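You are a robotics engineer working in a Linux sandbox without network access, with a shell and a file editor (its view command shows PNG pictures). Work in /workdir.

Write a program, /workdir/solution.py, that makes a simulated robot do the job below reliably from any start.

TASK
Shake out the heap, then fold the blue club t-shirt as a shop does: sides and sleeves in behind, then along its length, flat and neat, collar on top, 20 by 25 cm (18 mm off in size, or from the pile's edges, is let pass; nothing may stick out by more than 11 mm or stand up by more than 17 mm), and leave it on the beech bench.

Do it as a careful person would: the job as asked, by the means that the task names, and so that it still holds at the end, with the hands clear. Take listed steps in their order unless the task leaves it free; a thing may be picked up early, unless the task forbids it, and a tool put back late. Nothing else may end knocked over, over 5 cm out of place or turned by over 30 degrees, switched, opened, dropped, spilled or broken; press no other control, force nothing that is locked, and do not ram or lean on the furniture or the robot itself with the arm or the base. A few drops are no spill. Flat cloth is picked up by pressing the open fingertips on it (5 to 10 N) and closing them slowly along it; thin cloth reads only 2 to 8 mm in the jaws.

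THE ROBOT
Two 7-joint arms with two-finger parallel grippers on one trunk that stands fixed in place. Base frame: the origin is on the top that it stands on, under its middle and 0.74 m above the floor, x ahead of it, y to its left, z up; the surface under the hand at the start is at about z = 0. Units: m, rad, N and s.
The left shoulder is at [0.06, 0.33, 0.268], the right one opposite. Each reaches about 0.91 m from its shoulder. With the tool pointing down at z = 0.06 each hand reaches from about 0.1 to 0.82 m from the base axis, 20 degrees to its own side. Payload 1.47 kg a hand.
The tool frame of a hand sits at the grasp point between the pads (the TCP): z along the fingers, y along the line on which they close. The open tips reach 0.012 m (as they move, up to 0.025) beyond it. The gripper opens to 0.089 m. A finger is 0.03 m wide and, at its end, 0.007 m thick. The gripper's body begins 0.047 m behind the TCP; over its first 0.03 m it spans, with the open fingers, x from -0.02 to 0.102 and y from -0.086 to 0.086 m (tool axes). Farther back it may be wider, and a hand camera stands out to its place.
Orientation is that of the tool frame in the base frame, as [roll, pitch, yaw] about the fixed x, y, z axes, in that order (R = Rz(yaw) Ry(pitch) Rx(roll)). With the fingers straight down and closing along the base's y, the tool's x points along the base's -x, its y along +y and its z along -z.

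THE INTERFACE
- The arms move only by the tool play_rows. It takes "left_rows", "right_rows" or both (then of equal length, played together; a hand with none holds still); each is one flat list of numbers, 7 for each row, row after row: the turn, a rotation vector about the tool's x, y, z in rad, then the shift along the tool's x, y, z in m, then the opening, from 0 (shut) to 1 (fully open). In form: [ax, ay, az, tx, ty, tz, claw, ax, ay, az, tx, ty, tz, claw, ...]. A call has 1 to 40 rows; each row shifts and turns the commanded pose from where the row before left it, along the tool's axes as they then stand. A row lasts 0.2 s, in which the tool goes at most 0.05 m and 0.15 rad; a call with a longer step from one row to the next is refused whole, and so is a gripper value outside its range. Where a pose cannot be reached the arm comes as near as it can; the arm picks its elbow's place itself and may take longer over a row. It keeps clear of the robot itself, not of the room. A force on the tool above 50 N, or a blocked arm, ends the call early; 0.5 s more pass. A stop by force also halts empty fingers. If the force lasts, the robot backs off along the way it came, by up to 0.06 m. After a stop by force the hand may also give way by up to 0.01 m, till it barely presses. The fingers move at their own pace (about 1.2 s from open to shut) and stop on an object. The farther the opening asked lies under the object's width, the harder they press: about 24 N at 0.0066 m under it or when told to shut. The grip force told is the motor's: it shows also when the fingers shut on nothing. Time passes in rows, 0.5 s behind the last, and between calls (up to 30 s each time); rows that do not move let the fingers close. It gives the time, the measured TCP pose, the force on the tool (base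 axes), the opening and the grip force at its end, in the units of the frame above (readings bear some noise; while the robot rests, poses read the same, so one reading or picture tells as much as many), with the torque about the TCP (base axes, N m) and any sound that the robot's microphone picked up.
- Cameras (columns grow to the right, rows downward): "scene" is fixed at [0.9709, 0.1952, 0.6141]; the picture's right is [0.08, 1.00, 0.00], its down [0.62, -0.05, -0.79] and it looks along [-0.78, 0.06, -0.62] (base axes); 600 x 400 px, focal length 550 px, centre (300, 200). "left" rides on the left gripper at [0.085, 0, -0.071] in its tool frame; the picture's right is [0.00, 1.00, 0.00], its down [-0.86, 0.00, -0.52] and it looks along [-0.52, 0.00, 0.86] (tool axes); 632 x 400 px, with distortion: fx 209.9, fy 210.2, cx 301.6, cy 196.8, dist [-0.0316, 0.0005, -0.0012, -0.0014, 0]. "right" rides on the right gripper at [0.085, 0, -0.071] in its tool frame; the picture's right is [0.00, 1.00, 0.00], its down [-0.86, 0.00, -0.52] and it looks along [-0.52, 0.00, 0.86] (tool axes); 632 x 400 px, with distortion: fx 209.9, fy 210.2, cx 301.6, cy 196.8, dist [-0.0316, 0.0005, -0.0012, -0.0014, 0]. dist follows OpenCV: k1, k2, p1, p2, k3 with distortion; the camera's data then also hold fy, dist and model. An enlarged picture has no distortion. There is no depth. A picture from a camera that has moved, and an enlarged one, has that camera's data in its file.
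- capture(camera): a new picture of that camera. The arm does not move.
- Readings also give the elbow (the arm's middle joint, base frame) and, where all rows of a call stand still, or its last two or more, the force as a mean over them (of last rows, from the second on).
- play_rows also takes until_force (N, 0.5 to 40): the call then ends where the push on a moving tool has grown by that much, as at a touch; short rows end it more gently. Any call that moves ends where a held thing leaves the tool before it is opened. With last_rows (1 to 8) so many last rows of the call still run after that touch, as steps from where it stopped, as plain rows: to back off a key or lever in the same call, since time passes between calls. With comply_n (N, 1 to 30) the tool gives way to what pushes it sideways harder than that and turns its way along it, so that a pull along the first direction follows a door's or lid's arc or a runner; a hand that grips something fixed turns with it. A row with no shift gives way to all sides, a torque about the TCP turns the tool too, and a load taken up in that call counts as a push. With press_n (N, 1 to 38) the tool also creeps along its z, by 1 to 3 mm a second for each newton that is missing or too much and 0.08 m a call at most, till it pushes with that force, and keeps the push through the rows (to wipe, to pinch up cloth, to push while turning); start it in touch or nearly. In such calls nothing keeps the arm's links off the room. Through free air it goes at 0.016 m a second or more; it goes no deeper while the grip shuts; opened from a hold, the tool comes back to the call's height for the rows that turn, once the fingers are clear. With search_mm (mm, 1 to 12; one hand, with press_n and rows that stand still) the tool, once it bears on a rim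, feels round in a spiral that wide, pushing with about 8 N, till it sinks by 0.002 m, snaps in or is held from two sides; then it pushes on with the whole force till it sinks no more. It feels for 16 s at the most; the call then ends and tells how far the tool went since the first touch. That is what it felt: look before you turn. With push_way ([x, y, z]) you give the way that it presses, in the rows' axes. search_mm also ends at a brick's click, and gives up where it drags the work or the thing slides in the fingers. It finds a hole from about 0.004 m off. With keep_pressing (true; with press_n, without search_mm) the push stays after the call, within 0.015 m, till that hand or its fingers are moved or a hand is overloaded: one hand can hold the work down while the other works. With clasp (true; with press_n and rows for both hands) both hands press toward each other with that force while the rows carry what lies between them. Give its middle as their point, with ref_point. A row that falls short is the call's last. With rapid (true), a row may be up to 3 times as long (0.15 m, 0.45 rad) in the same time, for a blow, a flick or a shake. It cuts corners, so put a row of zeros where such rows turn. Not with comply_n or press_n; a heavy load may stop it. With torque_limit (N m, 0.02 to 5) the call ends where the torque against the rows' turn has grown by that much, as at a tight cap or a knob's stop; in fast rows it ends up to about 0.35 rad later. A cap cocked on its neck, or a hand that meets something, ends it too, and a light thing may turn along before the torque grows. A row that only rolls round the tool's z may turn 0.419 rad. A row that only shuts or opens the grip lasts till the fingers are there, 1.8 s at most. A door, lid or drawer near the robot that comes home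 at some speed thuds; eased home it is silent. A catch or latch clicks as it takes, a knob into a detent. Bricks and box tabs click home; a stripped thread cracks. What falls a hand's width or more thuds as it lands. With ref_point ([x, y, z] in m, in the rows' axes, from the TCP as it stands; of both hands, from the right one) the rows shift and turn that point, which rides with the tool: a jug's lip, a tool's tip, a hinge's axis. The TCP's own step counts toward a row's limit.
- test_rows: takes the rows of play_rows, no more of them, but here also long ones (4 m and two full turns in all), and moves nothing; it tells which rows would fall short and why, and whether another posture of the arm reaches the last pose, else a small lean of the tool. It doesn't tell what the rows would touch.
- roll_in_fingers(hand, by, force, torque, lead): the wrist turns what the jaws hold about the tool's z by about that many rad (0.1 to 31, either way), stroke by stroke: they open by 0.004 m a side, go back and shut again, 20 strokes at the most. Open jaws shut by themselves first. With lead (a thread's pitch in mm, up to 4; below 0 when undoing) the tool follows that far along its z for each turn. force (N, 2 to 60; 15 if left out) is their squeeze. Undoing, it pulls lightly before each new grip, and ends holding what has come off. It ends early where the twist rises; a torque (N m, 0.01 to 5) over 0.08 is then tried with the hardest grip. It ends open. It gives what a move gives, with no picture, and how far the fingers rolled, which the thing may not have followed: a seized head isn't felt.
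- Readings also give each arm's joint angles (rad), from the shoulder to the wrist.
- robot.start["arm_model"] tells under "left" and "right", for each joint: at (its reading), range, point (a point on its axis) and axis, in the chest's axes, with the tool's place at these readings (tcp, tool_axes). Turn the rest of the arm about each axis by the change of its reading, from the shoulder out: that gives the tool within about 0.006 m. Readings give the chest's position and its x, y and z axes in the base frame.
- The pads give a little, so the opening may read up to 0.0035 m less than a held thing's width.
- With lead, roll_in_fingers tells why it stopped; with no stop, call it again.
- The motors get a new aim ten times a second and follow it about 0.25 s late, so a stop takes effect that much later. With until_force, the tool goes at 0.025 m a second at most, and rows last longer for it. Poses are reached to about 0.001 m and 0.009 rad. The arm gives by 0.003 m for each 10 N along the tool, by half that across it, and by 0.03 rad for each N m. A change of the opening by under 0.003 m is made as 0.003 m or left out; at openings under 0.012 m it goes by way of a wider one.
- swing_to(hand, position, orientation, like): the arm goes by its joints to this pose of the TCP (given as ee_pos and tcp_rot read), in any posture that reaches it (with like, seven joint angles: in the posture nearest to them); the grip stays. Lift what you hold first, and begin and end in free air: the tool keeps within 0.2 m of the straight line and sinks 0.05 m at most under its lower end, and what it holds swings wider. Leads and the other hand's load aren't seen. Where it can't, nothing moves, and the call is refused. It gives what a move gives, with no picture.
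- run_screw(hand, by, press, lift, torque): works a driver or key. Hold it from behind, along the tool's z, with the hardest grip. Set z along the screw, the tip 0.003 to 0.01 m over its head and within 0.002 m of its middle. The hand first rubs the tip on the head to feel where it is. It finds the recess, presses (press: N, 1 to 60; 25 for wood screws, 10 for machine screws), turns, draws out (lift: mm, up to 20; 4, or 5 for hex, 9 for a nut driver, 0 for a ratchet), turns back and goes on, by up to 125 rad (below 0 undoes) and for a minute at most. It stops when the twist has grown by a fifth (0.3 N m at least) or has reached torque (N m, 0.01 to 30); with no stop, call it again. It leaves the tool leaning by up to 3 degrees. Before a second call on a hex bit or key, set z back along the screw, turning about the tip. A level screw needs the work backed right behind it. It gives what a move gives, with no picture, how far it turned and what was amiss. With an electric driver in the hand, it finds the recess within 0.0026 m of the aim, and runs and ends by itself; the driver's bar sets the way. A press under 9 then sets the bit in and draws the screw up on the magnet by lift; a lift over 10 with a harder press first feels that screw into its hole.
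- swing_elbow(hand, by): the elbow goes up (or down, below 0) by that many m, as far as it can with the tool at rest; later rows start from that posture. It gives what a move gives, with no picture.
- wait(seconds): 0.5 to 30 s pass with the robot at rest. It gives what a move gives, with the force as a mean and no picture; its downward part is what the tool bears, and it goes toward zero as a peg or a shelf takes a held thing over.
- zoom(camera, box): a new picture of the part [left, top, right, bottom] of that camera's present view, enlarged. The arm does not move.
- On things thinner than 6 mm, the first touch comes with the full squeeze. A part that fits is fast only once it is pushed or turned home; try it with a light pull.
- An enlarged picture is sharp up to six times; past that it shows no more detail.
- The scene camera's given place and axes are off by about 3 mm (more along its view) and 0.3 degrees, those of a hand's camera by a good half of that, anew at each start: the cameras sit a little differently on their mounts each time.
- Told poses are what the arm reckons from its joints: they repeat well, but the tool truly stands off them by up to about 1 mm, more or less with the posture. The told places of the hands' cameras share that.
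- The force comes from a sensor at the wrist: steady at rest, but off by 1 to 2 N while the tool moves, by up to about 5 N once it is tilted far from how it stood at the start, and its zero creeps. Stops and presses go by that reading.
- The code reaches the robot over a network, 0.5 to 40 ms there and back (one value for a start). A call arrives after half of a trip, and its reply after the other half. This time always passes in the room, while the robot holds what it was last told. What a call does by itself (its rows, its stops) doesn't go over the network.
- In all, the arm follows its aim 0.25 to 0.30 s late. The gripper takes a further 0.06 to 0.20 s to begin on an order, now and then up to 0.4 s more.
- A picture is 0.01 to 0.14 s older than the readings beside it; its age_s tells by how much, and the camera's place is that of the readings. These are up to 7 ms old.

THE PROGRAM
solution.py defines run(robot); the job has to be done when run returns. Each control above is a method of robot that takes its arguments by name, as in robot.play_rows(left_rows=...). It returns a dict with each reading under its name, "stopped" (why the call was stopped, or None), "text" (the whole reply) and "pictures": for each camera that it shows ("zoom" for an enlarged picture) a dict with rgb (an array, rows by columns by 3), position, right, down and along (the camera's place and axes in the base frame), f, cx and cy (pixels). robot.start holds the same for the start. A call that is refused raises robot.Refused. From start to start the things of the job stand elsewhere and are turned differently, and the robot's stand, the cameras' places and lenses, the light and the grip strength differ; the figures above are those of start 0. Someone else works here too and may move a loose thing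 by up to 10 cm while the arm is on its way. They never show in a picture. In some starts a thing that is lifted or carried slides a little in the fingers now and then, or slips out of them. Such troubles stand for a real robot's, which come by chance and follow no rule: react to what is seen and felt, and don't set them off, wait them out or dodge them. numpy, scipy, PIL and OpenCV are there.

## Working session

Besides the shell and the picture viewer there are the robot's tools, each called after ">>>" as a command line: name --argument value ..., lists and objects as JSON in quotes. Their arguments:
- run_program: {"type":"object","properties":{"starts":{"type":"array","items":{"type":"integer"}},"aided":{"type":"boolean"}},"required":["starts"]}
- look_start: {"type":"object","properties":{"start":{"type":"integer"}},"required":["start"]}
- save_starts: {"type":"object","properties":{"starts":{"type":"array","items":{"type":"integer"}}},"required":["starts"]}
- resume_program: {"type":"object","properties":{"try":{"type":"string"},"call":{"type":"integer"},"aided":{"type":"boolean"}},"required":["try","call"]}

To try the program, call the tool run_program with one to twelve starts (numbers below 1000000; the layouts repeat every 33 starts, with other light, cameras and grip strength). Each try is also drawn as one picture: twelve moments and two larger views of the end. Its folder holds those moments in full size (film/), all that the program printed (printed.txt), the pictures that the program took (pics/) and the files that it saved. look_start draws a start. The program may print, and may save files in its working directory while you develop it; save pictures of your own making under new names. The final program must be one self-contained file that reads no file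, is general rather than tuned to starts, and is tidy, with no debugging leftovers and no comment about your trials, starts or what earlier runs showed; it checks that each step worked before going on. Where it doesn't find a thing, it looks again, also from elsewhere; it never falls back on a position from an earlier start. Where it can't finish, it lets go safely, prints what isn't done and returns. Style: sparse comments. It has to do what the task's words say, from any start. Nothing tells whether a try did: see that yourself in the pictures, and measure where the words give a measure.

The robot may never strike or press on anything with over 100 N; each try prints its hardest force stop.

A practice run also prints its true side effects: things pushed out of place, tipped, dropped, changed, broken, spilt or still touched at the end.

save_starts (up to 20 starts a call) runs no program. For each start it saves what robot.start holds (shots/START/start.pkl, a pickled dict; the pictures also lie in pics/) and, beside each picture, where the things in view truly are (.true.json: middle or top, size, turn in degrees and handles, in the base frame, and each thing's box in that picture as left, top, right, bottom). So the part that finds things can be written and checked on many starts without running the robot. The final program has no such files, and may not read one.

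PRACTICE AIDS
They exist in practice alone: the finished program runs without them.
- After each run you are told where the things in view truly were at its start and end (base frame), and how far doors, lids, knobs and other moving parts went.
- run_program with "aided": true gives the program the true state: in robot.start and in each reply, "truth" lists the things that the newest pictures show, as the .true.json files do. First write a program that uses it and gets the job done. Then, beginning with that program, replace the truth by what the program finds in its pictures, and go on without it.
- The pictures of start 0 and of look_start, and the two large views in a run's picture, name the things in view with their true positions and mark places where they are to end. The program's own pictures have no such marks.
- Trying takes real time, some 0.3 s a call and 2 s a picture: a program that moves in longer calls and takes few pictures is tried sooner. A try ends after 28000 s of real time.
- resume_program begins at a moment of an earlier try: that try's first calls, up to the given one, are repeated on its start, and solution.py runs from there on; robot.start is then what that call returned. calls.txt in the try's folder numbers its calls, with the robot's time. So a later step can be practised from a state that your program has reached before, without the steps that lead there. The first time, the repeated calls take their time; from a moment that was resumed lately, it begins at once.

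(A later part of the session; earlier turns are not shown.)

```bash
cd /workdir && cat src/a_base.py
```

```text
import pickle, time  # dev
import itertools
import re
from collections import namedtuple
from functools import lru_cache

import cv2
import numpy as np
from scipy import ndimage
from scipy.spatial.transform import Rotation

HANDS = ("left", "right")
SIDE = {"left": 1, "right": -1}
SHOULDER = {h: np.array([0.06, 0.33 * s]) for h, s in SIDE.items()}
SHOULDER_Z = 0.268
TIP = 0.025          # shut fingertips beyond the TCP
ARM = 0.625          # longest comfortable span from shoulder to wrist
WRIST_TURN = 2.85    # most yaw of a hand from its arm's heading
CLEAR_Z = 0.16       # fingertip height for travel
UP = np.array([0.0, 0.0, 1.0])
LOG, T0 = open("log.txt", "a"), time.time()  # dev
def note(*a): print(f"[{time.time() - T0:.0f}]", *[np.round(x, 3).tolist() if isinstance(x, (np.ndarray, float)) else x for x in a], file=LOG, flush=True)  # dev


class Trouble(Exception):
    """A step went wrong in a way that a fresh look may mend."""


class Short(Trouble):
    """An arm could not come to the pose of some row."""

    def __init__(self, row):
        super().__init__("a hand fell short")
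        self.row = row


class Stuck(Exception):
    """The job cannot go on."""


def norm(v):
    return np.linalg.norm(v, axis=-1)


def col(v):
    return np.asarray(v, float)[..., None]


def unit(v):
    return v / col(norm(v) + 1e-12)


def heading(v):
    return np.arctan2(v[..., 1], v[..., 0])


def way(angle):
    return np.stack([np.cos(angle), np.sin(angle)], -1)


def perp(v):
    return np.stack([-v[..., 1], v[..., 0]], -1)


def dot(a, b):
    return (a * b).sum(-1)


def wrap(angle):
    return (angle + np.pi) % (2 * np.pi) - np.pi


def over(value, limit):
    return np.maximum(value - limit, 0)


def pose(xy, z, yaw, lean=(0, 0), claw=0.0):
    """Fingertips at xy, z; the camera on the side that yaw points to; the fingers swung toward lean."""
    parts = np.asarray(xy, float), col(z), col(yaw), np.asarray(lean, float), col(claw)
    shape = np.broadcast_shapes(*(p.shape[:-1] for p in parts))
    return np.concatenate([np.broadcast_to(p, shape + p.shape[-1:]) for p in parts], -1)


def lifted(p, z=None, claw=None):
    return np.array([*p[:2], p[2] if z is None else z, *p[3:6], p[6] if claw is None else claw])


def tool(p):
    turn = Rotation.from_rotvec([p[5], -p[4], 0]) * Rotation.from_rotvec(UP * p[3])
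    axes = turn.as_matrix() * [1, -1, -1]
    return p[:3] - TIP * axes[:, 2], axes


@lru_cache(None)
def easy_tilts(z):
    """For each centimetre of reach, the least outward tilt at which an arm is neither stretched nor cramped."""
    tilts = np.array(sorted(np.arange(-0.8, 1.21, 0.02), key=abs))
    reach = col(np.arange(100) / 100) - 0.272 * np.sin(tilts) - 0.076 * np.cos(tilts)
    height = z + 0.272 * np.cos(tilts) - 0.076 * np.sin(tilts) - SHOULDER_Z
    return tilts[np.argmin(over(np.hypot(reach, height), ARM - 0.015) + over(0.26, reach), 1)]


def airborne(hand, xy, z, yaw=0.0):
    out = xy - SHOULDER[hand]
    tilt = np.interp(100 * norm(out), np.arange(100), easy_tilts(round(float(z), 2)))
    return pose(xy, z, yaw, unit(out) * col(tilt))


def other(hand):
    return HANDS[hand == "left"]


def part(ways, index):
    return {h: w[index] for h, w in ways.items()}


class Arms:
    def __init__(self, robot):
        self.robot = robot
        self.state = robot.start
        self.claw = {h: min(self.gap(h) / 0.089, 1.0) for h in HANDS}

    def gap(self, hand):
        return self.state[hand + "_finger_gap"]

    def force(self, hand):
        return np.array(self.state[hand + "_force"])

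    def joints(self, hand):
        return np.array(self.state[hand + "_joint angles"])

    def frame(self, hand):
        return (np.array(self.state[hand + "_ee_pos"]),
                Rotation.from_euler("xyz", self.state[hand + "_tcp_rot"]).as_matrix())

    def pose(self, hand):
        tcp, axes = self.frame(hand)
        tip, along = tcp + TIP * axes[:, 2], axes[:, 2]
        lean = unit(along[:2]) * np.arccos(np.clip(-along[2], -1, 1))
        yaw = heading(Rotation.from_rotvec([-lean[1], lean[0], 0]).apply(axes[:, 0]))
        rough = heading(tip[:2] - SHOULDER[hand]) + SIDE[hand] * self.joints(hand)[6]
        return pose(tip[:2], tip[2], rough + wrap(yaw - rough), lean, self.claw[hand])

    def is_at(self, hand, p):
        now = self.pose(hand)
        return norm(now[:3] - p[:3]) < 0.012 and abs(now[3] - p[3]) < 0.2

    def rows(self, hand, path):
        tcp, axes = self.frame(hand)
        rows = []
        for p in path:
            to, turned = tool(p)
            rows += [*Rotation.from_matrix(axes.T @ turned).as_rotvec(), *(axes.T @ (to - tcp)), p[6]]
            tcp, axes = to, turned
        return [float(v) for v in rows]

    def play(self, paths, **options):
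        """Plays one pose a row; tells why the call stopped early, if it did."""
        count = len(next(iter(paths.values())))
        for first in range(0, count, 40):
            some = part(paths, slice(first, first + 40))
            self.state = self.robot.play_rows(**{h + "_rows": self.rows(h, p) for h, p in some.items()}, **options)
            self.claw.update({h: p[-1][6] for h, p in some.items()})
            note("   play", self.state["clock"], count, options, *[x for h in paths for x in (h[0], self.pose(h)[:3], self.gap(h), self.force(h), self.joints(h).round(1), round(self.state[h + '_elbow'][0], 2))], self.state["stopped"] or "")  # dev
            short = re.search(r"out of reach\D*(\d*)", self.state["text"])
            if short: note("   !!", [l for l in self.state["text"].split("\n") if "out of reach" in l])  # dev
            if short and not all(self.is_at(h, p[-1]) for h, p in some.items()):
                raise Short(first + int(short[1] or 1) - 1)
            if self.state["stopped"]:
                if "until_force" not in options or "limit" in self.state["stopped"] or "blocked" in self.state["stopped"]:
                    raise Trouble(self.state["stopped"])
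                return self.state["stopped"]

    def paths(self, ways, step, turn):
        """Cuts equally many waypoints for each hand into rows; also tells which waypoint each row leads to."""
        points = {h: [self.pose(h), *w] for h, w in ways.items()}
        paths, leads = {h: [] for h in ways}, []
        for i in range(len(next(iter(ways.values())))):
            legs = {h: p[i + 1] - p[i] for h, p in points.items()}
            count = max(max(norm(d[:3]) / step, (abs(d[3]) + norm(d[4:6])) / turn) for d in legs.values())
            count = max(1, int(np.ceil(count)))
            leads += [i] * count
            for h, leg in legs.items():
                paths[h] += [lifted(points[h][i] + leg * k / count, claw=points[h][i + 1][6])
                             for k in range(1, count + 1)]
        return paths, leads

    def move(self, ways, step=0.045, **options):
        """Goes through the waypoints, leaving out any but the last that stays out of reach with the elbows raised."""
        if step > 0.045:
            options["rapid"] = True
        raised = False
        while True:
            paths, leads = self.paths(ways, step, 0.3 if step > 0.045 else 0.13)
            try:
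                return self.play(paths, **options)
            except Short as short:
                skip = raised or not self.raise_elbows(ways)
                ahead, raised = leads[short.row] + skip, True
                if ahead > leads[-1]:
                    raise
                ways = part(ways, slice(ahead, None))

    def raise_elbows(self, hands):
        drooping = [h for h in hands if abs(self.joints(h)[2]) > 0.6]
        for hand in drooping:
            try:
                self.state = self.robot.swing_elbow(hand=hand, by=0.2)
                note("   elbow", hand, self.joints(hand).round(1), self.state["text"][:200])  # dev
            except self.robot.Refused:
                continue
        return bool(drooping)

    def can(self, ways):
        paths, _ = self.paths(ways, 0.15, 0.7)
        try:
            reply = self.robot.test_rows(**{h + "_rows": self.rows(h, p) for h, p in paths.items()})
        except self.robot.Refused as refusal:
            note("   test refused", str(refusal))  # dev
            return False
        if "fall short" in reply["text"]: note("   test:", reply["text"])  # dev
        return "would fall short" not in reply["text"]

    def swing(self, hand, p):
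        """Goes by the joints, ending with the elbow over the arm's own line; False if the robot refuses."""
        now, joints = self.pose(hand), self.joints(hand)
        if norm(now[:3] - p[:3]) < 0.004 and norm(now[3:6] - p[3:6]) < 0.03 and abs(joints[2]) < 0.5:
            return True
        tcp, axes = tool(p)
        out = heading(p[:2] - SHOULDER[hand])
        like = np.array([-SIDE[hand] * out, -0.3, 0, 1.9, 0, 1.3, SIDE[hand] * (p[3] - out)])
        try:
            self.state = self.robot.swing_to(hand=hand, position=tcp.tolist(), like=like.tolist(),
                                             orientation=Rotation.from_matrix(axes).as_euler("xyz").tolist())
        except self.robot.Refused as refusal:
            note("   swing refused", hand, p, str(refusal))  # dev
            return False
        note("   swing", self.state["clock"], hand[0], self.pose(hand), self.joints(hand).round(1), self.state["stopped"] or "")  # dev
        if self.state["stopped"]:
            raise Trouble(self.state["stopped"])
        return True

    def travel(self, goals):
        """Takes the hands through free air to their goals, whichever can go first."""
        waiting = [h for h, p in goals.items() if not self.swing(h, p)]
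        if waiting and (len(waiting) == len(goals) or not self.swing(waiting[0], goals[waiting[0]])):
            return False
        claws = {h: [lifted(self.pose(h), claw=p[6])] for h, p in goals.items() if abs(p[6] - self.claw[h]) > 0.05}
        if claws:
            self.play(claws)
        return True

    def open_hands(self):
        self.state = self.robot.play_rows(**{h + "_rows": [0, 0, 0, 0, 0, 0, 0.5] for h in HANDS})
        self.claw = dict.fromkeys(HANDS, 0.5)

    def picture(self, camera):
        reply = self.robot.capture(camera=camera)
        if "truth" in reply: self.truth = reply["truth"]  # dev
        return reply["pictures"][camera]

    def zoom(self, camera, box):
        return self.robot.zoom(camera=camera, box=[int(v) for v in box])["pictures"]["zoom"]
```

```bash
cd /workdir && cat src/b_see.py src/b_tee.py
```

```text
WORLD = (-0.3, -0.9), (0.95, 0.9)
TUB, TUB_Z = np.array([0.296, 0.226]), 0.085
WIDTH, LENGTH = 0.2, 0.25
LOGO_TO_COLLAR = 0.159
Corner = namedtuple("Corner", "xy out turn")


def project(pic, points):
    d = points - pic["position"]
    depth = np.maximum(d @ pic["along"], 1e-3)
    x, y = d @ pic["right"] / depth, d @ pic["down"] / depth
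    if "dist" in pic:
        k1, k2, p1, p2, _ = pic["dist"]
        r2 = np.minimum(x * x + y * y, 6.0)
        k = 1 + k1 * r2 + k2 * r2 * r2
        x, y = x * k + 2 * p1 * x * y + p2 * (r2 + 2 * x * x), y * k + p1 * (r2 + 2 * y * y) + 2 * p2 * x * y
    return np.stack([pic["f"] * x + pic["cx"], pic.get("fy", pic["f"]) * y + pic["cy"]], -1)


def framing(pic, points):
    """The part of a picture, of its own proportions, that holds these points."""
    pixels, size = project(pic, points), np.array(pic["rgb"].shape[1::-1])
    half = size / 2 * min((np.ptp(pixels, axis=0) / size).max(), 1)
    middle = np.clip((pixels.min(0) + pixels.max(0)) / 2, half, size - half)
    return np.r_[middle - half, middle + half]


class Grid:
    """Square cells on the bench's plane; rows run along x, columns along y."""

    def __init__(self, low, high, cell):
        self.low, self.cell = np.array(low, float), cell
        self.shape = tuple(np.ceil((np.array(high) - self.low) / cell).astype(int))

    def points(self):
        return self.xy(np.moveaxis(np.indices(self.shape, np.float32), 0, -1))

    def xy(self, index):
        return self.low + index * self.cell

    def index(self, xy):
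        return (xy - self.low) / self.cell

    def at(self, field, xy):
        i = np.rint(self.index(xy)).astype(int)
        return field[np.clip(i[..., 0], 0, self.shape[0] - 1), np.clip(i[..., 1], 0, self.shape[1] - 1)]

    def pixels(self, pic, z=0.0):
        xy = self.points()
        return (project(pic, np.dstack([xy, np.full(self.shape, z)])) - 0.5).astype(np.float32)

    def depth(self, mask):
        """Signed distance into the mask."""
        inside, outside = (cv2.distanceTransform(m.astype(np.uint8), cv2.DIST_L2, cv2.DIST_MASK_PRECISE) for m in (mask, ~mask))
        return np.clip((inside - outside) * self.cell, -2, 2)


def sample(image, pixels):
    return cv2.remap(image, pixels[..., 0], pixels[..., 1], cv2.INTER_LINEAR)


def disc(radius):
    return cv2.getStructuringElement(cv2.MORPH_ELLIPSE, (2 * radius + 1, 2 * radius + 1))


def morph(mask, operation, radius):
    return cv2.morphologyEx(mask.astype(np.uint8), operation, disc(radius)) > 0


def largest(mask):
    labels, count = ndimage.label(mask)
    return labels == 1 + np.argmax(np.bincount(labels.ravel())[1:]) if count else mask


def convex(mask):
    hull = cv2.convexHull(cv2.findNonZero(mask.astype(np.uint8)))
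    return cv2.fillConvexPoly(np.zeros(mask.shape, np.uint8), hull, 1) > 0


def logs(rgb, blur):
    return np.log(cv2.GaussianBlur(rgb.astype(np.float32), (0, 0), blur) + 4)


def blueness(rgb, blur=0.8):
    light = logs(rgb, blur)
    return light[..., 2] - light[..., 0]


def past_fingers(pic):
    """Where a hand's camera sees past its own open gripper."""
    mask = np.ones(pic["rgb"].shape[:2], np.uint8)
    outline = [(0, 400), (0, 385), (110, 315), (195, 222), (228, 222), (235, 275), (195, 342), (412, 342),
               (370, 275), (375, 222), (408, 222), (490, 315), (632, 385), (632, 400)]
    cv2.fillPoly(mask, [np.array(outline)], 0)
    return mask


def find_tub(pics, allowed, known=None):
    """Fits the tub's bright rim round a pale inside: (match, middle, turn), and the match at the known place."""
    grid = Grid(*WORLD, 0.004) if known is None else Grid(known[0] - 0.35, known[0] + 0.35, 0.004)
    rim, pale, count = (np.zeros(grid.shape, np.float32) for _ in range(3))
    for pic in pics:
        pixels = grid.pixels(pic, TUB_Z)
        seen = sample(past_fingers(pic), pixels) > 0
        light = logs(pic["rgb"], 0.7)[..., 2]
        ridge = np.clip(light - cv2.morphologyEx(light, cv2.MORPH_OPEN, disc(3)), 0, 0.15) / 0.15
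        blue = sample(blueness(pic["rgb"], 2), pixels)
        wood = np.percentile(blue[seen], 30) if seen.any() else 0
        rim += seen * sample(ridge, pixels)
        pale += seen * (blue > wood + 0.2) * (blue < wood + 0.8)
        count += seen
    rim, pale = cv2.GaussianBlur(rim / np.maximum(count, 1), (0, 0), 0.8), pale / np.maximum(count, 1)
    offsets = (np.moveaxis(np.indices((111, 111)), 0, -1) - 55) * grid.cell
    best, stayed, possible = (-np.inf, None, None), 0, allowed(grid.points())
    for turn in np.radians(np.arange(0, 180, 2)):
        out = beyond_tub(offsets, turn)
        line, inside, round_it = np.exp(-(out / 0.003) ** 2), out < -0.04, (out > 0.01) & (out < 0.025)
        score = possible * (cv2.filter2D(rim, -1, line / line.sum() - round_it / round_it.sum())
                            + 0.3 * cv2.filter2D(pale, -1, inside / inside.sum() - round_it / round_it.sum()))
        i = np.unravel_index(np.argmax(score), score.shape)
        if score[i] > best[0]:
            best = score[i], grid.xy(np.array(i)), turn
        if known is not None and abs(np.sin(turn - known[1])) < 0.05:
            stayed = max(stayed, score[norm(grid.points() - known[0]) < 0.01].max())
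    return best, stayed


def beyond_tub(offsets, turn):
    return (np.abs(offsets @ np.array([way(turn), perp(way(turn))]).T) - TUB / 2).max(-1)


def surfaces(pic, grid, shirt):
    """Where a picture shows the bench's wood or the shirt, the floor's redder wood, and other things."""
    pixels = grid.pixels(pic)
    light = sample(logs(pic["rgb"], 1.2), pixels)
    seen = (sample(past_fingers(pic), pixels) > 0) & (light[..., 0] > np.log(30))
    rg, gb = light[..., 0] - light[..., 1], light[..., 1] - light[..., 2]
    blue, outside = seen & (rg + gb < -0.15), -grid.depth(shirt)
    ring = seen & (outside > 0.02) & (outside < 0.12) & (gb > 0.15)
    if ring.sum() < 100:
        return np.zeros((3, *grid.shape), bool)
    ring &= gb > 0.7 * np.percentile(gb[ring], 80)
    tint = gb - np.median(gb[ring])
    red = rg - 0.5 * gb
    red = cv2.GaussianBlur(red - np.median(red[ring]), (0, 0), 1.2)
    wood = seen & (tint > -0.13) & (tint < 0.2) & (red < 0.04) & (red > -0.08)
    floor = seen & (tint > -0.1) & (tint < 0.3) & (red >= 0.04) & (red < 0.25)
    return np.array([wood | blue, morph(floor, cv2.MORPH_OPEN, 2), seen & ~wood & ~floor & ~blue])


def blue_cells(pic, grid):
    pixels = grid.pixels(pic, 0.004)
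    return (sample(blueness(pic["rgb"]), pixels) > 0.15) & (sample(past_fingers(pic), pixels) > 0)


class Bench:
    """A map of the bench: where cloth may lie, and what the hands must keep off."""

    def __init__(self, pics, earlier=None):
        grid = self.grid = Grid(*WORLD, 0.005)
        xy = grid.points()
        self.shirt = largest(morph(sum(blue_cells(pic, grid) for pic in pics) >= 2, cv2.MORPH_OPEN, 1))
        if self.shirt.sum() * grid.cell ** 2 < 0.006:
            raise Trouble("the shirt is not in view")
        votes = np.array([surfaces(pic, grid, self.shirt) for pic in pics])
        self.top = earlier.top if earlier else convex(self.open_top(votes))
        self.top_field, self.shunned = grid.depth(self.top), earlier.shunned if earlier else []
        (match, *place), _ = find_tub(pics, self.holds_tub)
        note("TUB", match, place[0], np.degrees(place[1]))  # dev
        self.tub, self.tub_home = place if match > 0.17 else None, earlier and earlier.tub_home
        self.body = (norm(xy) < 0.06) | (norm(xy - SHOULDER["left"]) < 0.07) | (norm(xy - SHOULDER["right"]) < 0.07)
        taken = self.body.copy()
        if self.tub:
            taken |= beyond_tub(xy - place[0], place[1]) < 0.004
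            for vote, pic in zip(votes, pics):
                ray = (pic["position"][:2] - xy) / pic["position"][2]
                vote &= np.min([beyond_tub(xy + z * ray - place[0], place[1]) for z in (0, TUB_Z / 2, TUB_Z)], 0) > 0.006
        free = self.open_top(votes)
        void = morph(~free & votes[:, :2].any((0, 1)), cv2.MORPH_OPEN, 7)
        self.free, self.solid = free & self.top & ~taken, morph(~free & ~void, cv2.MORPH_OPEN, 2) | taken
        self.wall_field = grid.depth(~morph(self.solid & ~self.top, cv2.MORPH_OPEN, 8))
        self.room_field, self.air_field = grid.depth(self.free), grid.depth(~self.solid)

    def open_top(self, votes):
        wood, floor, other = votes.sum(0)
        free = morph((2 * wood > other) & (wood > floor), cv2.MORPH_CLOSE, 2) | self.shirt
        labels, _ = ndimage.label(morph(free, cv2.MORPH_OPEN, 5))
        return labels == 1 + np.bincount(labels[self.shirt], minlength=2)[1:].argmax()

    def holds_tub(self, xy):
        return self.grid.at(self.top_field, xy) > 0.08

    def tub_places(self, pile=None):
        """Where the tub could be slid to in a straight line without meeting anything."""
        middle, turn = self.tub
        xy = self.grid.points()
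        cloth = pile.holds(xy) if pile else self.shirt
        clear = (self.free | (beyond_tub(xy - middle, turn) < 0.08)) & self.top & ~cloth & ~self.body
        offsets = (np.moveaxis(np.indices((91, 91)), 0, -1) - 45) * self.grid.cell
        fits = cv2.erode(clear.astype(np.uint8), (beyond_tub(offsets, turn) < 0.005).astype(np.uint8), borderValue=0) > 0
        places = xy[::2, ::2][fits[::2, ::2]]
        fits |= norm(xy - middle) < 0.04
        return places[self.grid.at(fits, middle + np.linspace(0, 1, 20)[:, None, None] * (places - middle)).all(0)]

    def in_tubs_place(self, xy):
        """How far the points reach into the place that the tub is to go back to."""
        return -beyond_tub(xy - self.tub_home[0], self.tub_home[1]) if self.tub_home else np.full(xy.shape[:-1], -1.0)

    def tub_moved(self, pics):
        if self.tub is None:
            return False
        (match, middle, _), stayed = find_tub(pics, lambda xy: norm(xy - self.tub[0]) < 0.13, self.tub)
        note("  tub check", match, stayed, middle - self.tub[0])  # dev
        return match > 0.2 and stayed < 0.65 * match

    def room(self, xy):
        return self.grid.at(self.room_field, xy)

    def air(self, xy):
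        return self.grid.at(self.air_field, xy)

    def wall(self, xy):
        return self.grid.at(self.wall_field, xy)


def hem_middle(pic, hem, toward):
    """The middle of the folded strip's end, sought near hem; None if that does not show."""
    along, across = np.arange(-0.11, 0.07, 0.001), np.arange(-0.16, 0.16, 0.001)
    xy = hem + along[:, None, None] * toward + col(across) * perp(toward)
    pixels = project(pic, np.dstack([xy, np.full(xy.shape[:2], 0.005)])) - 0.5
    cloth = largest(sample(blueness(pic["rgb"]), pixels.astype(np.float32)) > 0.15)
    end = int(np.percentile(cloth[:, np.abs(across) < 0.06].sum(0), 30))
    if not 45 < end < len(along) - 5:
        return None
    sides = across[cloth[end - 40:end - 10].mean(0) > 0.5]
    note("  hem", along[end], sides[[0, -1]] if len(sides) else None)  # dev
    if 170 < len(sides) < 250:
        return hem + along[end] * toward + sides.mean() * perp(toward)


class Shape:
    """The shirt as seen from above: its mask, and its outline anticlockwise in steps of STEP."""
    STEP = 0.002

    def __init__(self, whole, tiles, z=0.004):
        coarse = Grid(*WORLD, 0.004)
        xy = coarse.points()[self.find(whole, coarse)]
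        grid = self.grid = Grid(xy.min(0) - 0.03, xy.max(0) + 0.03, 0.0005)
        total = sample(whole["rgb"], grid.pixels(whole, z)).astype(np.float32) * 1e-3
        weight = np.full(grid.shape, 1e-3, np.float32)
        for tile in tiles:
            pixels = grid.pixels(tile, z)
            rows, cols = tile["rgb"].shape[:2]
            inside = np.minimum(np.minimum(pixels[..., 0], cols - 1 - pixels[..., 0]),
                                np.minimum(pixels[..., 1], rows - 1 - pixels[..., 1]))
            share = np.clip((inside - 2) / 20, 0, 1)
            total += sample(tile["rgb"], pixels) * share[..., None]
            weight += share
        self.rgb = total / weight[..., None]
        self.blue = blueness(self.rgb, 1.5)
        share = np.interp(self.blue, np.percentile(self.blue, (10, 90)), (0, 1))
        mask = largest(morph(morph(share > 0.5, cv2.MORPH_OPEN, 2), cv2.MORPH_CLOSE, 8))
        lettering = morph((share > 0.27) & ~mask & convex(mask) & (grid.depth(mask) > -0.015), cv2.MORPH_OPEN, 3)
        self.mask = ndimage.binary_fill_holes(largest(morph(mask | lettering, cv2.MORPH_CLOSE, 8)))
        self.area = self.mask.sum() * grid.cell ** 2
        self.middle = grid.xy(np.array(ndimage.center_of_mass(self.mask)))
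        self.depth_field = grid.depth(self.mask)
        ring = cv2.findContours(self.mask.astype(np.uint8), cv2.RETR_EXTERNAL, cv2.CHAIN_APPROX_NONE)[0][0]
        ring = ndimage.gaussian_filter1d(grid.xy(ring[:, 0, ::-1]), 3, axis=0, mode="wrap")
        if dot(perp(ring), np.roll(ring, -1, 0)).sum() < 0:
            ring = ring[::-1]
        self.outline = resample(ring, self.STEP)
        self.out = outward(self.outline, 3)
        self.corners = self.find_corners()
        xy, inside = grid.points()[::8, ::8], self.depth_field[::8, ::8] > 0.004
        light = logs(self.rgb, 1.5)
        tint = light[::8, ::8] - np.median(light[self.mask], 0)
        self.cells = xy[::2, ::2][inside[::2, ::2]]
        self.orange = xy[inside & (tint[..., 0] > 0.35) & (tint[..., 2] < 0.02)]
        self.white = xy[inside & (tint[..., 0] > 0.5) & (tint[..., 2] > 0.1)]

    @staticmethod
    def find(pic, grid):
        mask = largest(morph(blue_cells(pic, grid), cv2.MORPH_OPEN, 1))
        if mask.sum() * grid.cell ** 2 < 0.006:
            raise Trouble("the shirt is not in view")
        return mask

    def depth(self, xy):
        return self.grid.at(self.depth_field, xy)

    def find_corners(self, reach=0.03, least=0.6):
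        k = int(reach / self.STEP)
        before = unit(self.outline - np.roll(self.outline, k, 0))
        after = unit(np.roll(self.outline, -k, 0) - self.outline)
        turn = wrap(heading(after) - heading(before))
        peaks = np.flatnonzero((turn >= min(least, turn.max())) & (turn == ndimage.maximum_filter1d(turn, k + 1, mode="wrap")))
        return [Corner(self.outline[i], unit(before[i] - after[i]), turn[i]) for i in peaks]


class Box:
    """The rectangle that a folded shirt fills, with up toward the collar, and how neatly it does."""

    def __init__(self, shape, up):
        turn = heading(up)
        for slack in (0.6, 0.2, 0.1):
            off = wrap(4 * (heading(shape.out) - turn)) / 4
            turn += np.average(off, weights=np.exp(-(off / slack) ** 2))
        self.up, self.right = way(turn), -perp(way(turn))
        own, out = (v @ np.array([self.right, self.up]).T for v in (shape.outline, shape.out))
        edges = [s * own[s * out[:, k] > min(0.8, 0.9 * (s * out[:, k]).max()), k] for k in (0, 1) for s in (-1, 1)]
        left, right, low, high = (np.percentile(e, 60) for e in edges)
        self.size = np.array([left + right, low + high])
        self.middle = (right - left) / 2 * self.right + (high - low) / 2 * self.up
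        self.outline = own - [(right - left) / 2, (high - low) / 2]
        self.proud = np.r_[-self.outline.min(0), self.outline.max(0)] - np.tile(self.size / 2, 2)
        self.filled = shape.area / self.size.prod()

    def at(self, u, v):
        return self.middle + u * self.right + v * self.up

    def holds(self, xy):
        return (np.abs((xy - self.middle) @ np.array([self.right, self.up]).T) < self.size / 2).all(-1)


def relief(pair, grid, inside):
    """The height of each cell, found by matching the cloth's grain in two views."""
    def mean(field, blur=4):
        return cv2.GaussianBlur(field, (0, 0), blur)

    grains = [light - mean(light, 6) for light in (logs(pic["rgb"], 1).sum(-1) for pic in pair)]
    levels, match = np.arange(-0.01, 0.08, 0.001), []
    for z in levels:
        a, b = (sample(grain, grid.pixels(pic, z)) for grain, pic in zip(grains, pair))
        match.append(mean(inside * np.clip(a * b / np.sqrt(mean(a * a) * mean(b * b) + 1e-12), -2, 2)))
    around = ndimage.maximum_filter1d([mean(m, 12) for m in match], 9, axis=0)
    best = np.argmax(match + 2 * ndimage.gaussian_filter1d(around, 3, axis=0), 0)
    best = cv2.medianBlur(best.astype(np.uint8), 13)
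    smooth = largest(inside & (cv2.morphologyEx(best, cv2.MORPH_GRADIENT, disc(3)) < 9))
    return np.where(smooth, levels[best], np.median(levels[best][smooth]))


class Pile(Box):
    """The folded shirt: how far its collar is from the middle of its top edge, and how far each part stands up."""
    BLUR = 0.003     # how much larger than it is the pile looks

    def __init__(self, shape, up, pair=None):
        super().__init__(shape, up)
        axes = np.array([self.right, self.up]).T
        logo = (shape.orange - self.middle) @ axes
        self.collar = np.full(2, np.inf)
        if len(logo) > 20:
            self.collar = np.percentile(logo, (3, 97), axis=0).mean(0) + [0, LOGO_TO_COLLAR - self.size[1] / 2]
        grid = Grid(self.middle - 0.17, self.middle + 0.17, 0.001)
        depth = shape.depth(grid.points())
        inside = depth > 0.016
        z = (relief(pair, grid, depth > 0.01) if pair else np.zeros(grid.shape))[inside]
        self.cells, self.rise = (grid.points()[inside] - self.middle) @ axes, z - np.median(z)
        self.off_size = np.abs(self.size - self.BLUR - [WIDTH, LENGTH]).max()
        note("PILE size", self.size, "proud", self.proud, "filled", self.filled, "collar", self.collar, "height", np.median(z), self.rise.max())  # dev

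    def flaw(self):
        """The worst of its measures, as a share of what is let pass."""
        return max(self.off_size / 0.018, self.proud.max() / 0.011, self.rise.max() / 0.017,
                   np.abs(self.collar).max() / 0.018)

    def humps(self, with_fold):
        """Where to pat: wherever it stands up, and then along the fold."""
        limit = self.size / 2 - [0.035, 0.015]
        fold = [(u, -limit[1]) for u in (-0.062, 0, 0.062) if with_fold]
        spots, rise = [], self.rise.copy()
        while len(spots) < 6 and rise.max() > 0.004:
            top = self.cells[rise.argmax()]
            spots.append(np.clip(top - [0.022 * np.sign(top[0]), 0], -limit, limit))
            rise[norm(self.cells - top) < 0.035] = 0
        return np.array([self.at(*uv) for uv in sorted(spots, key=lambda uv: -uv[1]) + fold])


def resample(points, step):
    run = np.r_[0, np.cumsum(norm(np.diff(points, axis=0)))]
    return np.stack([np.interp(np.arange(0, run[-1], step), run, points[:, k]) for k in (0, 1)], 1)


def outward(ring, reach):
    return -perp(unit(np.roll(ring, -reach, 0) - np.roll(ring, reach, 0)))


def mirrored(half):
    return np.r_[half, half[::-1] * [-1, 1]]


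# The shirt laid flat, as (across, up from the middle of the hem).
HEM, ARMPIT, CUFF, SLEEVE, SEAM, COLLAR, NECK = map(np.array, (
    (0.177, 0), (0.177, 0.291), (0.211, 0.279), (0.267, 0.371), (0.149, 0.451), (0.053, 0.494), (0, 0.477)))
TEE = mirrored(np.array([(0, 0), HEM, ARMPIT, CUFF, SLEEVE, SEAM, (0.066, 0.478), COLLAR, (0.027, 0.481), NECK]))
TEE_AREA = 0.181
TEE_RING = resample(TEE, 0.006)
TEE_OUT = outward(TEE_RING, 1)
TEE_GRID = Grid((-0.6, -0.4), (0.6, 0.9), 0.004)
TEE_DEPTH = TEE_GRID.depth(cv2.fillPoly(np.zeros(TEE_GRID.shape, np.uint8), [np.rint(TEE_GRID.index(TEE)[:, ::-1]).astype(int)], 1) > 0)


def on_print(uv):
    """How near points of the front lie to its lettering and to its rings."""
    text = norm(np.maximum(np.abs(uv - [0, 0.269]) - [0.07, 0.013], 0))
    rings = np.abs(norm(np.abs(uv - [0, 0.349]) - 0.028) - 0.02)
    cross = norm(np.maximum(np.abs(uv - [0, 0.349]) - 0.03, 0))
    return np.minimum(text, cross + 0.004), rings


class Tee:
    """The flat shirt's outline put at some place and turn on what is seen."""

    def __init__(self, hem, up, right, front=False):
        self.hem, self.up, self.right, self.front = hem, up, right, front

    def other_side(self):
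        return Tee(self.hem, self.up, -self.right, self.front)

    def at(self, uv):
        return self.hem + self.turned(uv)

    def turned(self, uv):
        uv = np.asarray(uv)
        return uv[..., :1] * self.right + uv[..., 1:] * self.up

    def own(self, xy):
        return (xy - self.hem) @ np.array([self.right, self.up]).T

    def match(self, shape, part, slack):
        """For points of the outline: how well the seen outline runs along them, and where."""
        points, out = self.at(TEE_RING[part]), self.turned(TEE_OUT[part])
        ring, ring_out = shape.outline[::2], shape.out[::2]
        misfit = (norm(points[:, None] - ring) / slack) ** 2 + (1 - out @ ring_out.T) / 0.1
        i = misfit.argmin(1)
        return np.exp(-0.5 * misfit[np.arange(len(i)), i]), ring[i]

    def snug(self, shape, part=slice(None), slacks=(0.02, 0.015, 0.01, 0.01)):
        tee = self
        for slack in slacks:
            weight, seen = tee.match(shape, part, slack)
            points, out = tee.at(TEE_RING[part]), tee.turned(TEE_OUT[part])
            pivot = points.mean(0)
            rows = np.c_[out, dot(perp(points - pivot), out) / 0.1]
            step = np.linalg.solve(rows.T * weight @ rows + 0.5 * np.eye(3), rows.T * weight @ dot(seen - points, out))
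            turn = step[2] / 0.1
            spin = np.array([way(turn), perp(way(turn))])
            tee = Tee(pivot + step[:2] + (tee.hem - pivot) @ spin, tee.up @ spin, tee.right @ spin, tee.front)
        return tee

    def rate(self, shape):
        self.fits = self.match(shape, slice(None), 0.01)[0]
        self.spill = (TEE_GRID.at(TEE_DEPTH, self.own(shape.cells)) < -0.015).mean() * shape.area
        white, orange = on_print(self.own(shape.white))[0], on_print(self.own(shape.orange))[1]
        self.printed = (np.exp(-(white / 0.01) ** 2).sum() + np.exp(-(orange / 0.008) ** 2).sum()) * 0.004 ** 2
        self.front = self.printed > 0.0003
        self.score = (0.006 * (self.fits * np.where(TEE_RING[:, 1] > 0.27, 1.3, 1)).sum() - 12 * self.spill
                      + 150 * self.printed)
        return self.score


def recognise(shape):
    """The place of the flat outline that explains the picture best."""
    grid = Grid(shape.middle - 0.6, shape.middle + 0.6, 0.008)
    ring, out = shape.outline[::3], shape.out[::3]
    found = []
    for turn in np.radians(np.arange(0, 360, 5)):
        tee = Tee(np.zeros(2), way(turn), -perp(way(turn)))
        i, j = np.nonzero(out @ tee.turned(TEE_OUT).T > 0.96)
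        cells = np.clip(np.rint(grid.index(ring[i] - tee.at(TEE_RING[j]))).astype(int), 0, min(grid.shape) - 1)
        votes = np.zeros(grid.shape, np.float32)
        np.add.at(votes, tuple(cells.T), 1)
        votes = cv2.GaussianBlur(votes, (0, 0), 1.2)
        peaks = np.argwhere((votes == ndimage.maximum_filter(votes, 5)) & (votes > 0.4 * votes.max()))
        for peak in sorted(peaks, key=lambda p: -votes[tuple(p)])[:6]:
            found.append(Tee(grid.xy(peak), tee.up, tee.right))
    found = [tee.snug(shape) for tee in sorted(found, key=lambda t: -t.rate(shape))[:30]]
    return max(found, key=lambda t: t.rate(shape))
```

```bash
cd /workdir && cat src/c_plan.py
```

```text
LINK_RADII = np.array([0.085, 0.085, 0.085, 0.05, 0.05, 0.06, 0.06, 0.055, 0.06])
MAST = np.array([-0.21, 0])   # how the robot's mast leans, for each metre of height
ELBOW_BACK = -0.08   # an elbow farther back may meet a wall


def arm_points(hand, p):
    """Points along an arm whose hand is at p, the elbow third, and the span from its shoulder to its wrist."""
    shoulder, tip, tilt = np.r_[SHOULDER[hand], SHOULDER_Z], p[..., :3], col(norm(p[..., 4:6]))
    back = np.concatenate([-unit(p[..., 4:6]) * np.sin(tilt), np.cos(tilt)], -1)
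    top = tip + 0.272 * back
    out = unit((top - shoulder) * [1, 1, 0])
    wrist = top - 0.076 * unit(out - col(dot(out, back)) * back)
    span = norm(wrist - shoulder)
    rise = np.arcsin(unit(wrist - shoulder)[..., 2]) + np.arccos(np.clip((span ** 2 - 0.0344) / (0.596 * span), -1, 1))
    elbow = shoulder + 0.298 * (col(np.cos(rise)) * out + col(np.sin(rise)) * UP)
    points = ([shoulder + (elbow - shoulder) * t for t in (0.4, 0.7)] + [elbow + (wrist - elbow) * t for t in (0, 0.35, 0.7, 1)]
              + [tip + back * t for t in (0.29, 0.19, 0.1)])
    return np.stack(points, -2), span


def strain(bench, poses):
    """How far the hands at these poses lack reach or room, in metres."""
    total, arms = 0, []
    for hand, p in poses.items():
        points, span = arm_points(hand, p)
        xy, flat = p[..., :2], points[..., :2]
        reach = 1.5 * over(span, ARM) + 6 * over(span, ARM + 0.02) + 0.4 * over(0.275, span) + over(0.2, span)
        body = over(0.12, norm(flat - points[..., 2:] * MAST).min(-1)) + over(0.21, norm(flat - SHOULDER[other(hand)]).min(-1))
        body = body + 2 * over(0.17, norm(xy - SHOULDER[hand]))
        walls = over(0.12, bench.wall(xy)) + 3 * over(ELBOW_BACK + 0.02, flat[..., 2, 0])
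        low = 2 * over(0.08, bench.air(xy - 0.09 * p[..., 4:6])) + 2 * over(0.035, bench.room(xy))
        total = total + reach + body + walls + (p[..., 2] < 0.06) * low
        arms.append(points.astype(np.float32))
    if len(arms) == 2:
        gap = (norm(arms[0][..., None, :] - arms[1][..., None, :, :]) - LINK_RADII - col(LINK_RADII)).min((-1, -2))
        gap = gap - 0.035 * (poses["left"][..., 2] > 0.3)
        inside = [SIDE[h] * dot(perp(unit(poses[h][..., :2] - SHOULDER[h])), poses[other(h)][..., :2] - SHOULDER[h])
                  for h in HANDS]
        crossed = over(np.minimum(*inside), -0.03)
        total = total + 0.5 * over(0.015, gap) + 3 * over(-0.005, gap) + 2 * crossed
    return total


def upright(bench, spots, dislike=0.012):
    """Poses at (xy, z, ridge) for each hand, leaning only along the ridge so that both fingers are level; their strain."""
    tilts = np.array([0, 0.2, -0.2, 0.4, -0.4])
    poses, cost = {}, 0
    for axis, (hand, (xy, z, ridge)) in enumerate(spots.items()):
        tilt = tilts.reshape([-1 if k == axis else 1 for k in range(1 + np.ndim(xy))])
        poses[hand] = pose(xy, z, heading(ridge), col(tilt) * ridge)
        cost = cost + dislike * np.abs(tilt)
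    cost = cost + strain(bench, poses)
    rest = cost.shape[2:]
    best = (*np.unravel_index(cost.reshape(-1, *rest).argmin(0), cost.shape[:2]), *np.indices(rest))
    return {h: np.broadcast_to(p, (*cost.shape, 7))[best] for h, p in poses.items()}, cost[best]


def bite(p):
    """The shift that brings the lower corners of leaning fingers to where their middles were."""
    return np.r_[0.011 * unit(p[4:6]), np.zeros(5)]


def pinch_strain(bench, left, right, ridge):
    return upright(bench, {"left": (left, 0, ridge), "right": (right, 0, ridge)})[1]


HAND_OUTLINE = np.array([(0.12, 0.025), (0.12, -0.025), (0.06, 0), (0.035, 0.075), (0.035, -0.075), (0, 0.075),
                         (0, -0.075), (-0.03, 0.07), (-0.03, -0.07), (-0.04, 0.03), (-0.04, -0.03)])
HAND_SPINE = np.array([(0, -0.05), (0, -0.025), (0, 0), (0, 0.025), (0, 0.05), (0.03, 0), (0.06, 0), (0.09, 0)])
POSTS = [(SHOULDER["left"], 0.08), (SHOULDER["right"], 0.08), (np.zeros(2), 0.05)]
NUDGES = np.array([r * way(k * np.pi / 4) for r in (0, 0.05, 0.1) for k in range(8 if r else 1)])


def on_hand(p, points):
    p, (ahead, aside) = p[..., None, :], points.T
    return p[..., :2] - 0.09 * p[..., 4:6] + col(ahead) * way(p[..., 3]) + col(aside) * perp(way(p[..., 3]))


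def knock(bench, p):
    """How much too near the gripper or its camera comes to a wall, a post of the robot or something on the bench."""
    outline, z, lean = on_hand(p, HAND_OUTLINE), p[..., 2:3], p[..., None, 4:6]
    low = z + 0.072 + dot(outline - p[..., None, :2], lean) < TUB_Z + 0.007
    posts = sum(over(radius, norm(outline - xy)) for xy, radius in POSTS)
    return (over(0.025, bench.wall(outline)) + (z < 0.3) * posts + low * over(0.008, bench.air(outline))).max(-1)


def awkwardness(bench, hand, points):
    """What it costs to go through these poses with the camera on the side that they give."""
    out = heading(points[..., :2] - SHOULDER[hand])
    twist = np.abs(wrap(points[0, ..., 3] - out[0]) - wrap(out - out[0]))
    return (np.interp(knock(bench, points).max(0), (0, 0.008, 0.1), (0, 0.03, 1.3))
            + 0.5 * over(twist[0], WRIST_TURN - 0.1) + 0.06 * over(twist.max(0), WRIST_TURN))


def hands_apart(p, q):
    return norm(on_hand(p, HAND_SPINE)[:, None] - on_hand(q, HAND_SPINE)).min() - 0.07


def elbow_clear(hand, points):
    between = np.linspace(points[:-1], points[1:], 8)
    return arm_points(hand, between)[0][..., 2, 0].min() > ELBOW_BACK


def hovers(bench, poses):
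    """Poses in free air about over those given, from which the arms can swing freely."""
    choices, cost = {}, 0
    for axis, (hand, p) in enumerate(poses.items()):
        xy = p[:2] + NUDGES
        above = airborne(hand, xy, max(p[2], CLEAR_Z), p[3]) + np.r_[np.zeros(6), p[6]]
        own = (0.05 * norm(NUDGES) + over(0.17, bench.wall(xy)) + over(0.25, norm(xy - SHOULDER[other(hand)]))
               + 2 * knock(bench, above))
        choices[hand], cost = np.expand_dims(above, 1 - axis), cost + np.expand_dims(own, 1 - axis)
    cost = cost + 2 * strain(bench, choices)
    if len(choices) == 2:
        cost = cost + 0.5 * over(0.32, norm(choices["left"][..., :2] - choices["right"][..., :2]))
    best = np.unravel_index(cost.argmin(), cost.shape)
    return {h: np.broadcast_to(p, (*cost.shape, 7))[best] for h, p in choices.items()}


def turn_wrists(bench, ways):
    """The ways again, with each hand at a half turn that keeps its wrist in range and its camera clear; best first."""
    options = {}
    for hand, points in ways.items():
        options[hand] = []
        for half in range(-4, 5):
            turned = np.array(points) + [0, 0, 0, half * np.pi, 0, 0, 0]
            out = heading(turned[:, :2] - SHOULDER[hand])
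            twist = np.abs(turned[:, 3] - out)
            turned[:, 3] = np.clip(turned[:, 3], out - WRIST_TURN, out + WRIST_TURN)
            worst = knock(bench, turned).max()
            if twist[0] <= WRIST_TURN and worst < 0.012 and elbow_clear(hand, turned):
                cost = 3 * worst + 0.04 * over(twist.max(), WRIST_TURN) + 0.004 * over(twist.max(), 1.6)
                options[hand].append((cost, list(turned)))
    found = []
    for choice in itertools.product(*options.values()):
        costs, points = zip(*choice)
        gap = min(map(hands_apart, *points)) if len(points) == 2 else 1
        if gap > 0.012:
            found.append((sum(costs) + 0.3 * over(0.09, gap), dict(zip(ways, points))))
    return [ways for _, ways in sorted(found, key=lambda f: f[0])]


WORK_SPOT = np.array([0.45, 0.0])
Place = namedtuple("Place", "cost middle trail across")


def placed(place, across, behind):
    return place.middle + across * place.across + behind * place.trail


class Places:
    """Every place and turn at which cloth might be laid, to be costed all at once."""

    def __init__(self, bench, sides):
        self.bench = bench
        xy = Grid((0.1, -0.6), (0.75, 0.65), 0.015).points().reshape(-1, 2)
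        xy = xy[bench.room(xy) > 0.02]
        trails = way(np.radians(np.arange(0, 360, 6)))
        i, j, k = np.indices((len(xy), len(trails), len(sides))).reshape(3, -1)
        self.middle, self.trail = xy[i], trails[j]
        self.across = perp(self.trail) * col(sides)[k]
        self.cost = 0.02 * norm(placed(self, 0, 0.14) - WORK_SPOT)

    def need_reach(self, hand, across, behind):
        xy = placed(self, across, behind)
        reach = norm(xy - SHOULDER[hand])
        self.cost += over(reach, 0.73) + over(0.27, reach) + over(0.035, self.bench.room(xy))

    def need_room(self, points):
        for across, behind, weight in points:
            room = self.bench.room(placed(self, across, behind))
            self.cost += weight * (over(0.012, room) + 0.03 * over(0.05, room))

    def need_air(self, points):
        self.cost += np.max([over(0.035, self.bench.air(placed(self, *point))) for point in points], 0)

    def need_paths(self, paths):
        for steps in zip(*paths.values()):
            poses = {h: airborne(h, placed(self, across, behind), z) for h, (across, behind, z) in zip(paths, steps)}
            self.cost += strain(self.bench, poses)

    def keep(self, count):
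        chosen = np.argsort(self.cost)[:count]
        self.middle, self.trail, self.across, self.cost = (
            v[chosen] for v in (self.middle, self.trail, self.across, self.cost))

    def ranked(self, count):
        """The cheapest places, each well apart from those before it."""
        cost, found = self.cost.copy(), []
        for _ in range(count):
            i = np.argmin(cost)
            found.append(Place(self.cost[i], self.middle[i], self.trail[i], self.across[i]))
            cost[(norm(self.middle - self.middle[i]) < 0.025) & (dot(self.trail, self.trail[i]) > 0.98)] = np.inf
        return [place for place in found if place.cost < found[0].cost + 0.08]


def trailing(drop, drag=0.08):
    """The hands' way, as (behind their last place, height), that lays hanging cloth out behind them."""
    return [(drop + drag + 0.02, drop + 0.03), (drop + 0.4 * drag - 0.12, drop - 0.12), (0.04, 0.035), (0, 0.014)]


CONE = 0.55
CONE_PATH = trailing(CONE, 0.06)


def plan_cone(bench, hand, takers):
    """Where one hand should trail the hanging shirt out, so that one of the takers reaches its head, the other hand its tail."""
    places = Places(bench, [1])
    places.need_reach(hand, 0, 0)
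    places.keep(50000)
    places.need_room([(a, b, 1) for a, b in ((0, 0.13), (0.06, 0.25), (-0.06, 0.25), (0.08, 0.42), (-0.08, 0.42), (0, CONE))])
    places.need_air([(0, CONE_PATH[0][0])])
    places.keep(15000)
    places.need_paths({hand: [(0, *step) for step in CONE_PATH]})
    places.keep(3000)
    ends = [placed(places, 0, 0), placed(places, 0, CONE - 0.03)]
    places.cost += np.min([pinch_strain(bench, *ends[::SIDE[h]], places.trail) for h in takers], 0)
    return places.ranked(3)


def plan_lay(bench, hold):
    """Places for laying down what two hands hold, cheapest first."""
    places = Places(bench, hold.sides)
    paths = hold.paths(hold.span)
    for hand, path in paths.items():
        places.need_reach(hand, *path[-1][:2])
    places.keep(25000)
    places.need_room(hold.cloth)
    places.need_air(hold.swept())
    places.keep(8000)
    places.need_paths(paths)
    places.keep(2500)
    hold.look_ahead(places)
    return places.ranked(5)


def plan_tub(bench, goals):
    """Ways for one hand to slide the tub by its wall to each goal, as (strain, hand, first pose, last poses)."""
    middle, turn = bench.tub
    for hand, k, aside, s in itertools.product(HANDS, range(4), (-0.05, 0, 0.05), (1, -1)):
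        out = way(turn + k * np.pi / 2)
        wall = TUB[k % 2] / 2 * out + aside * perp(out)
        first, last = (pose(xy + wall, TUB_Z - 0.024, heading(s * perp(out))) for xy in (middle, goals))
        points = np.array([first + (last - first) * t for t in (0, 0.5, 1)])
        cost = strain(bench, {hand: points}).sum(0) + 10 * awkwardness(bench, hand, points)
        yield cost + 0.1 * abs(aside), hand, first, last
```

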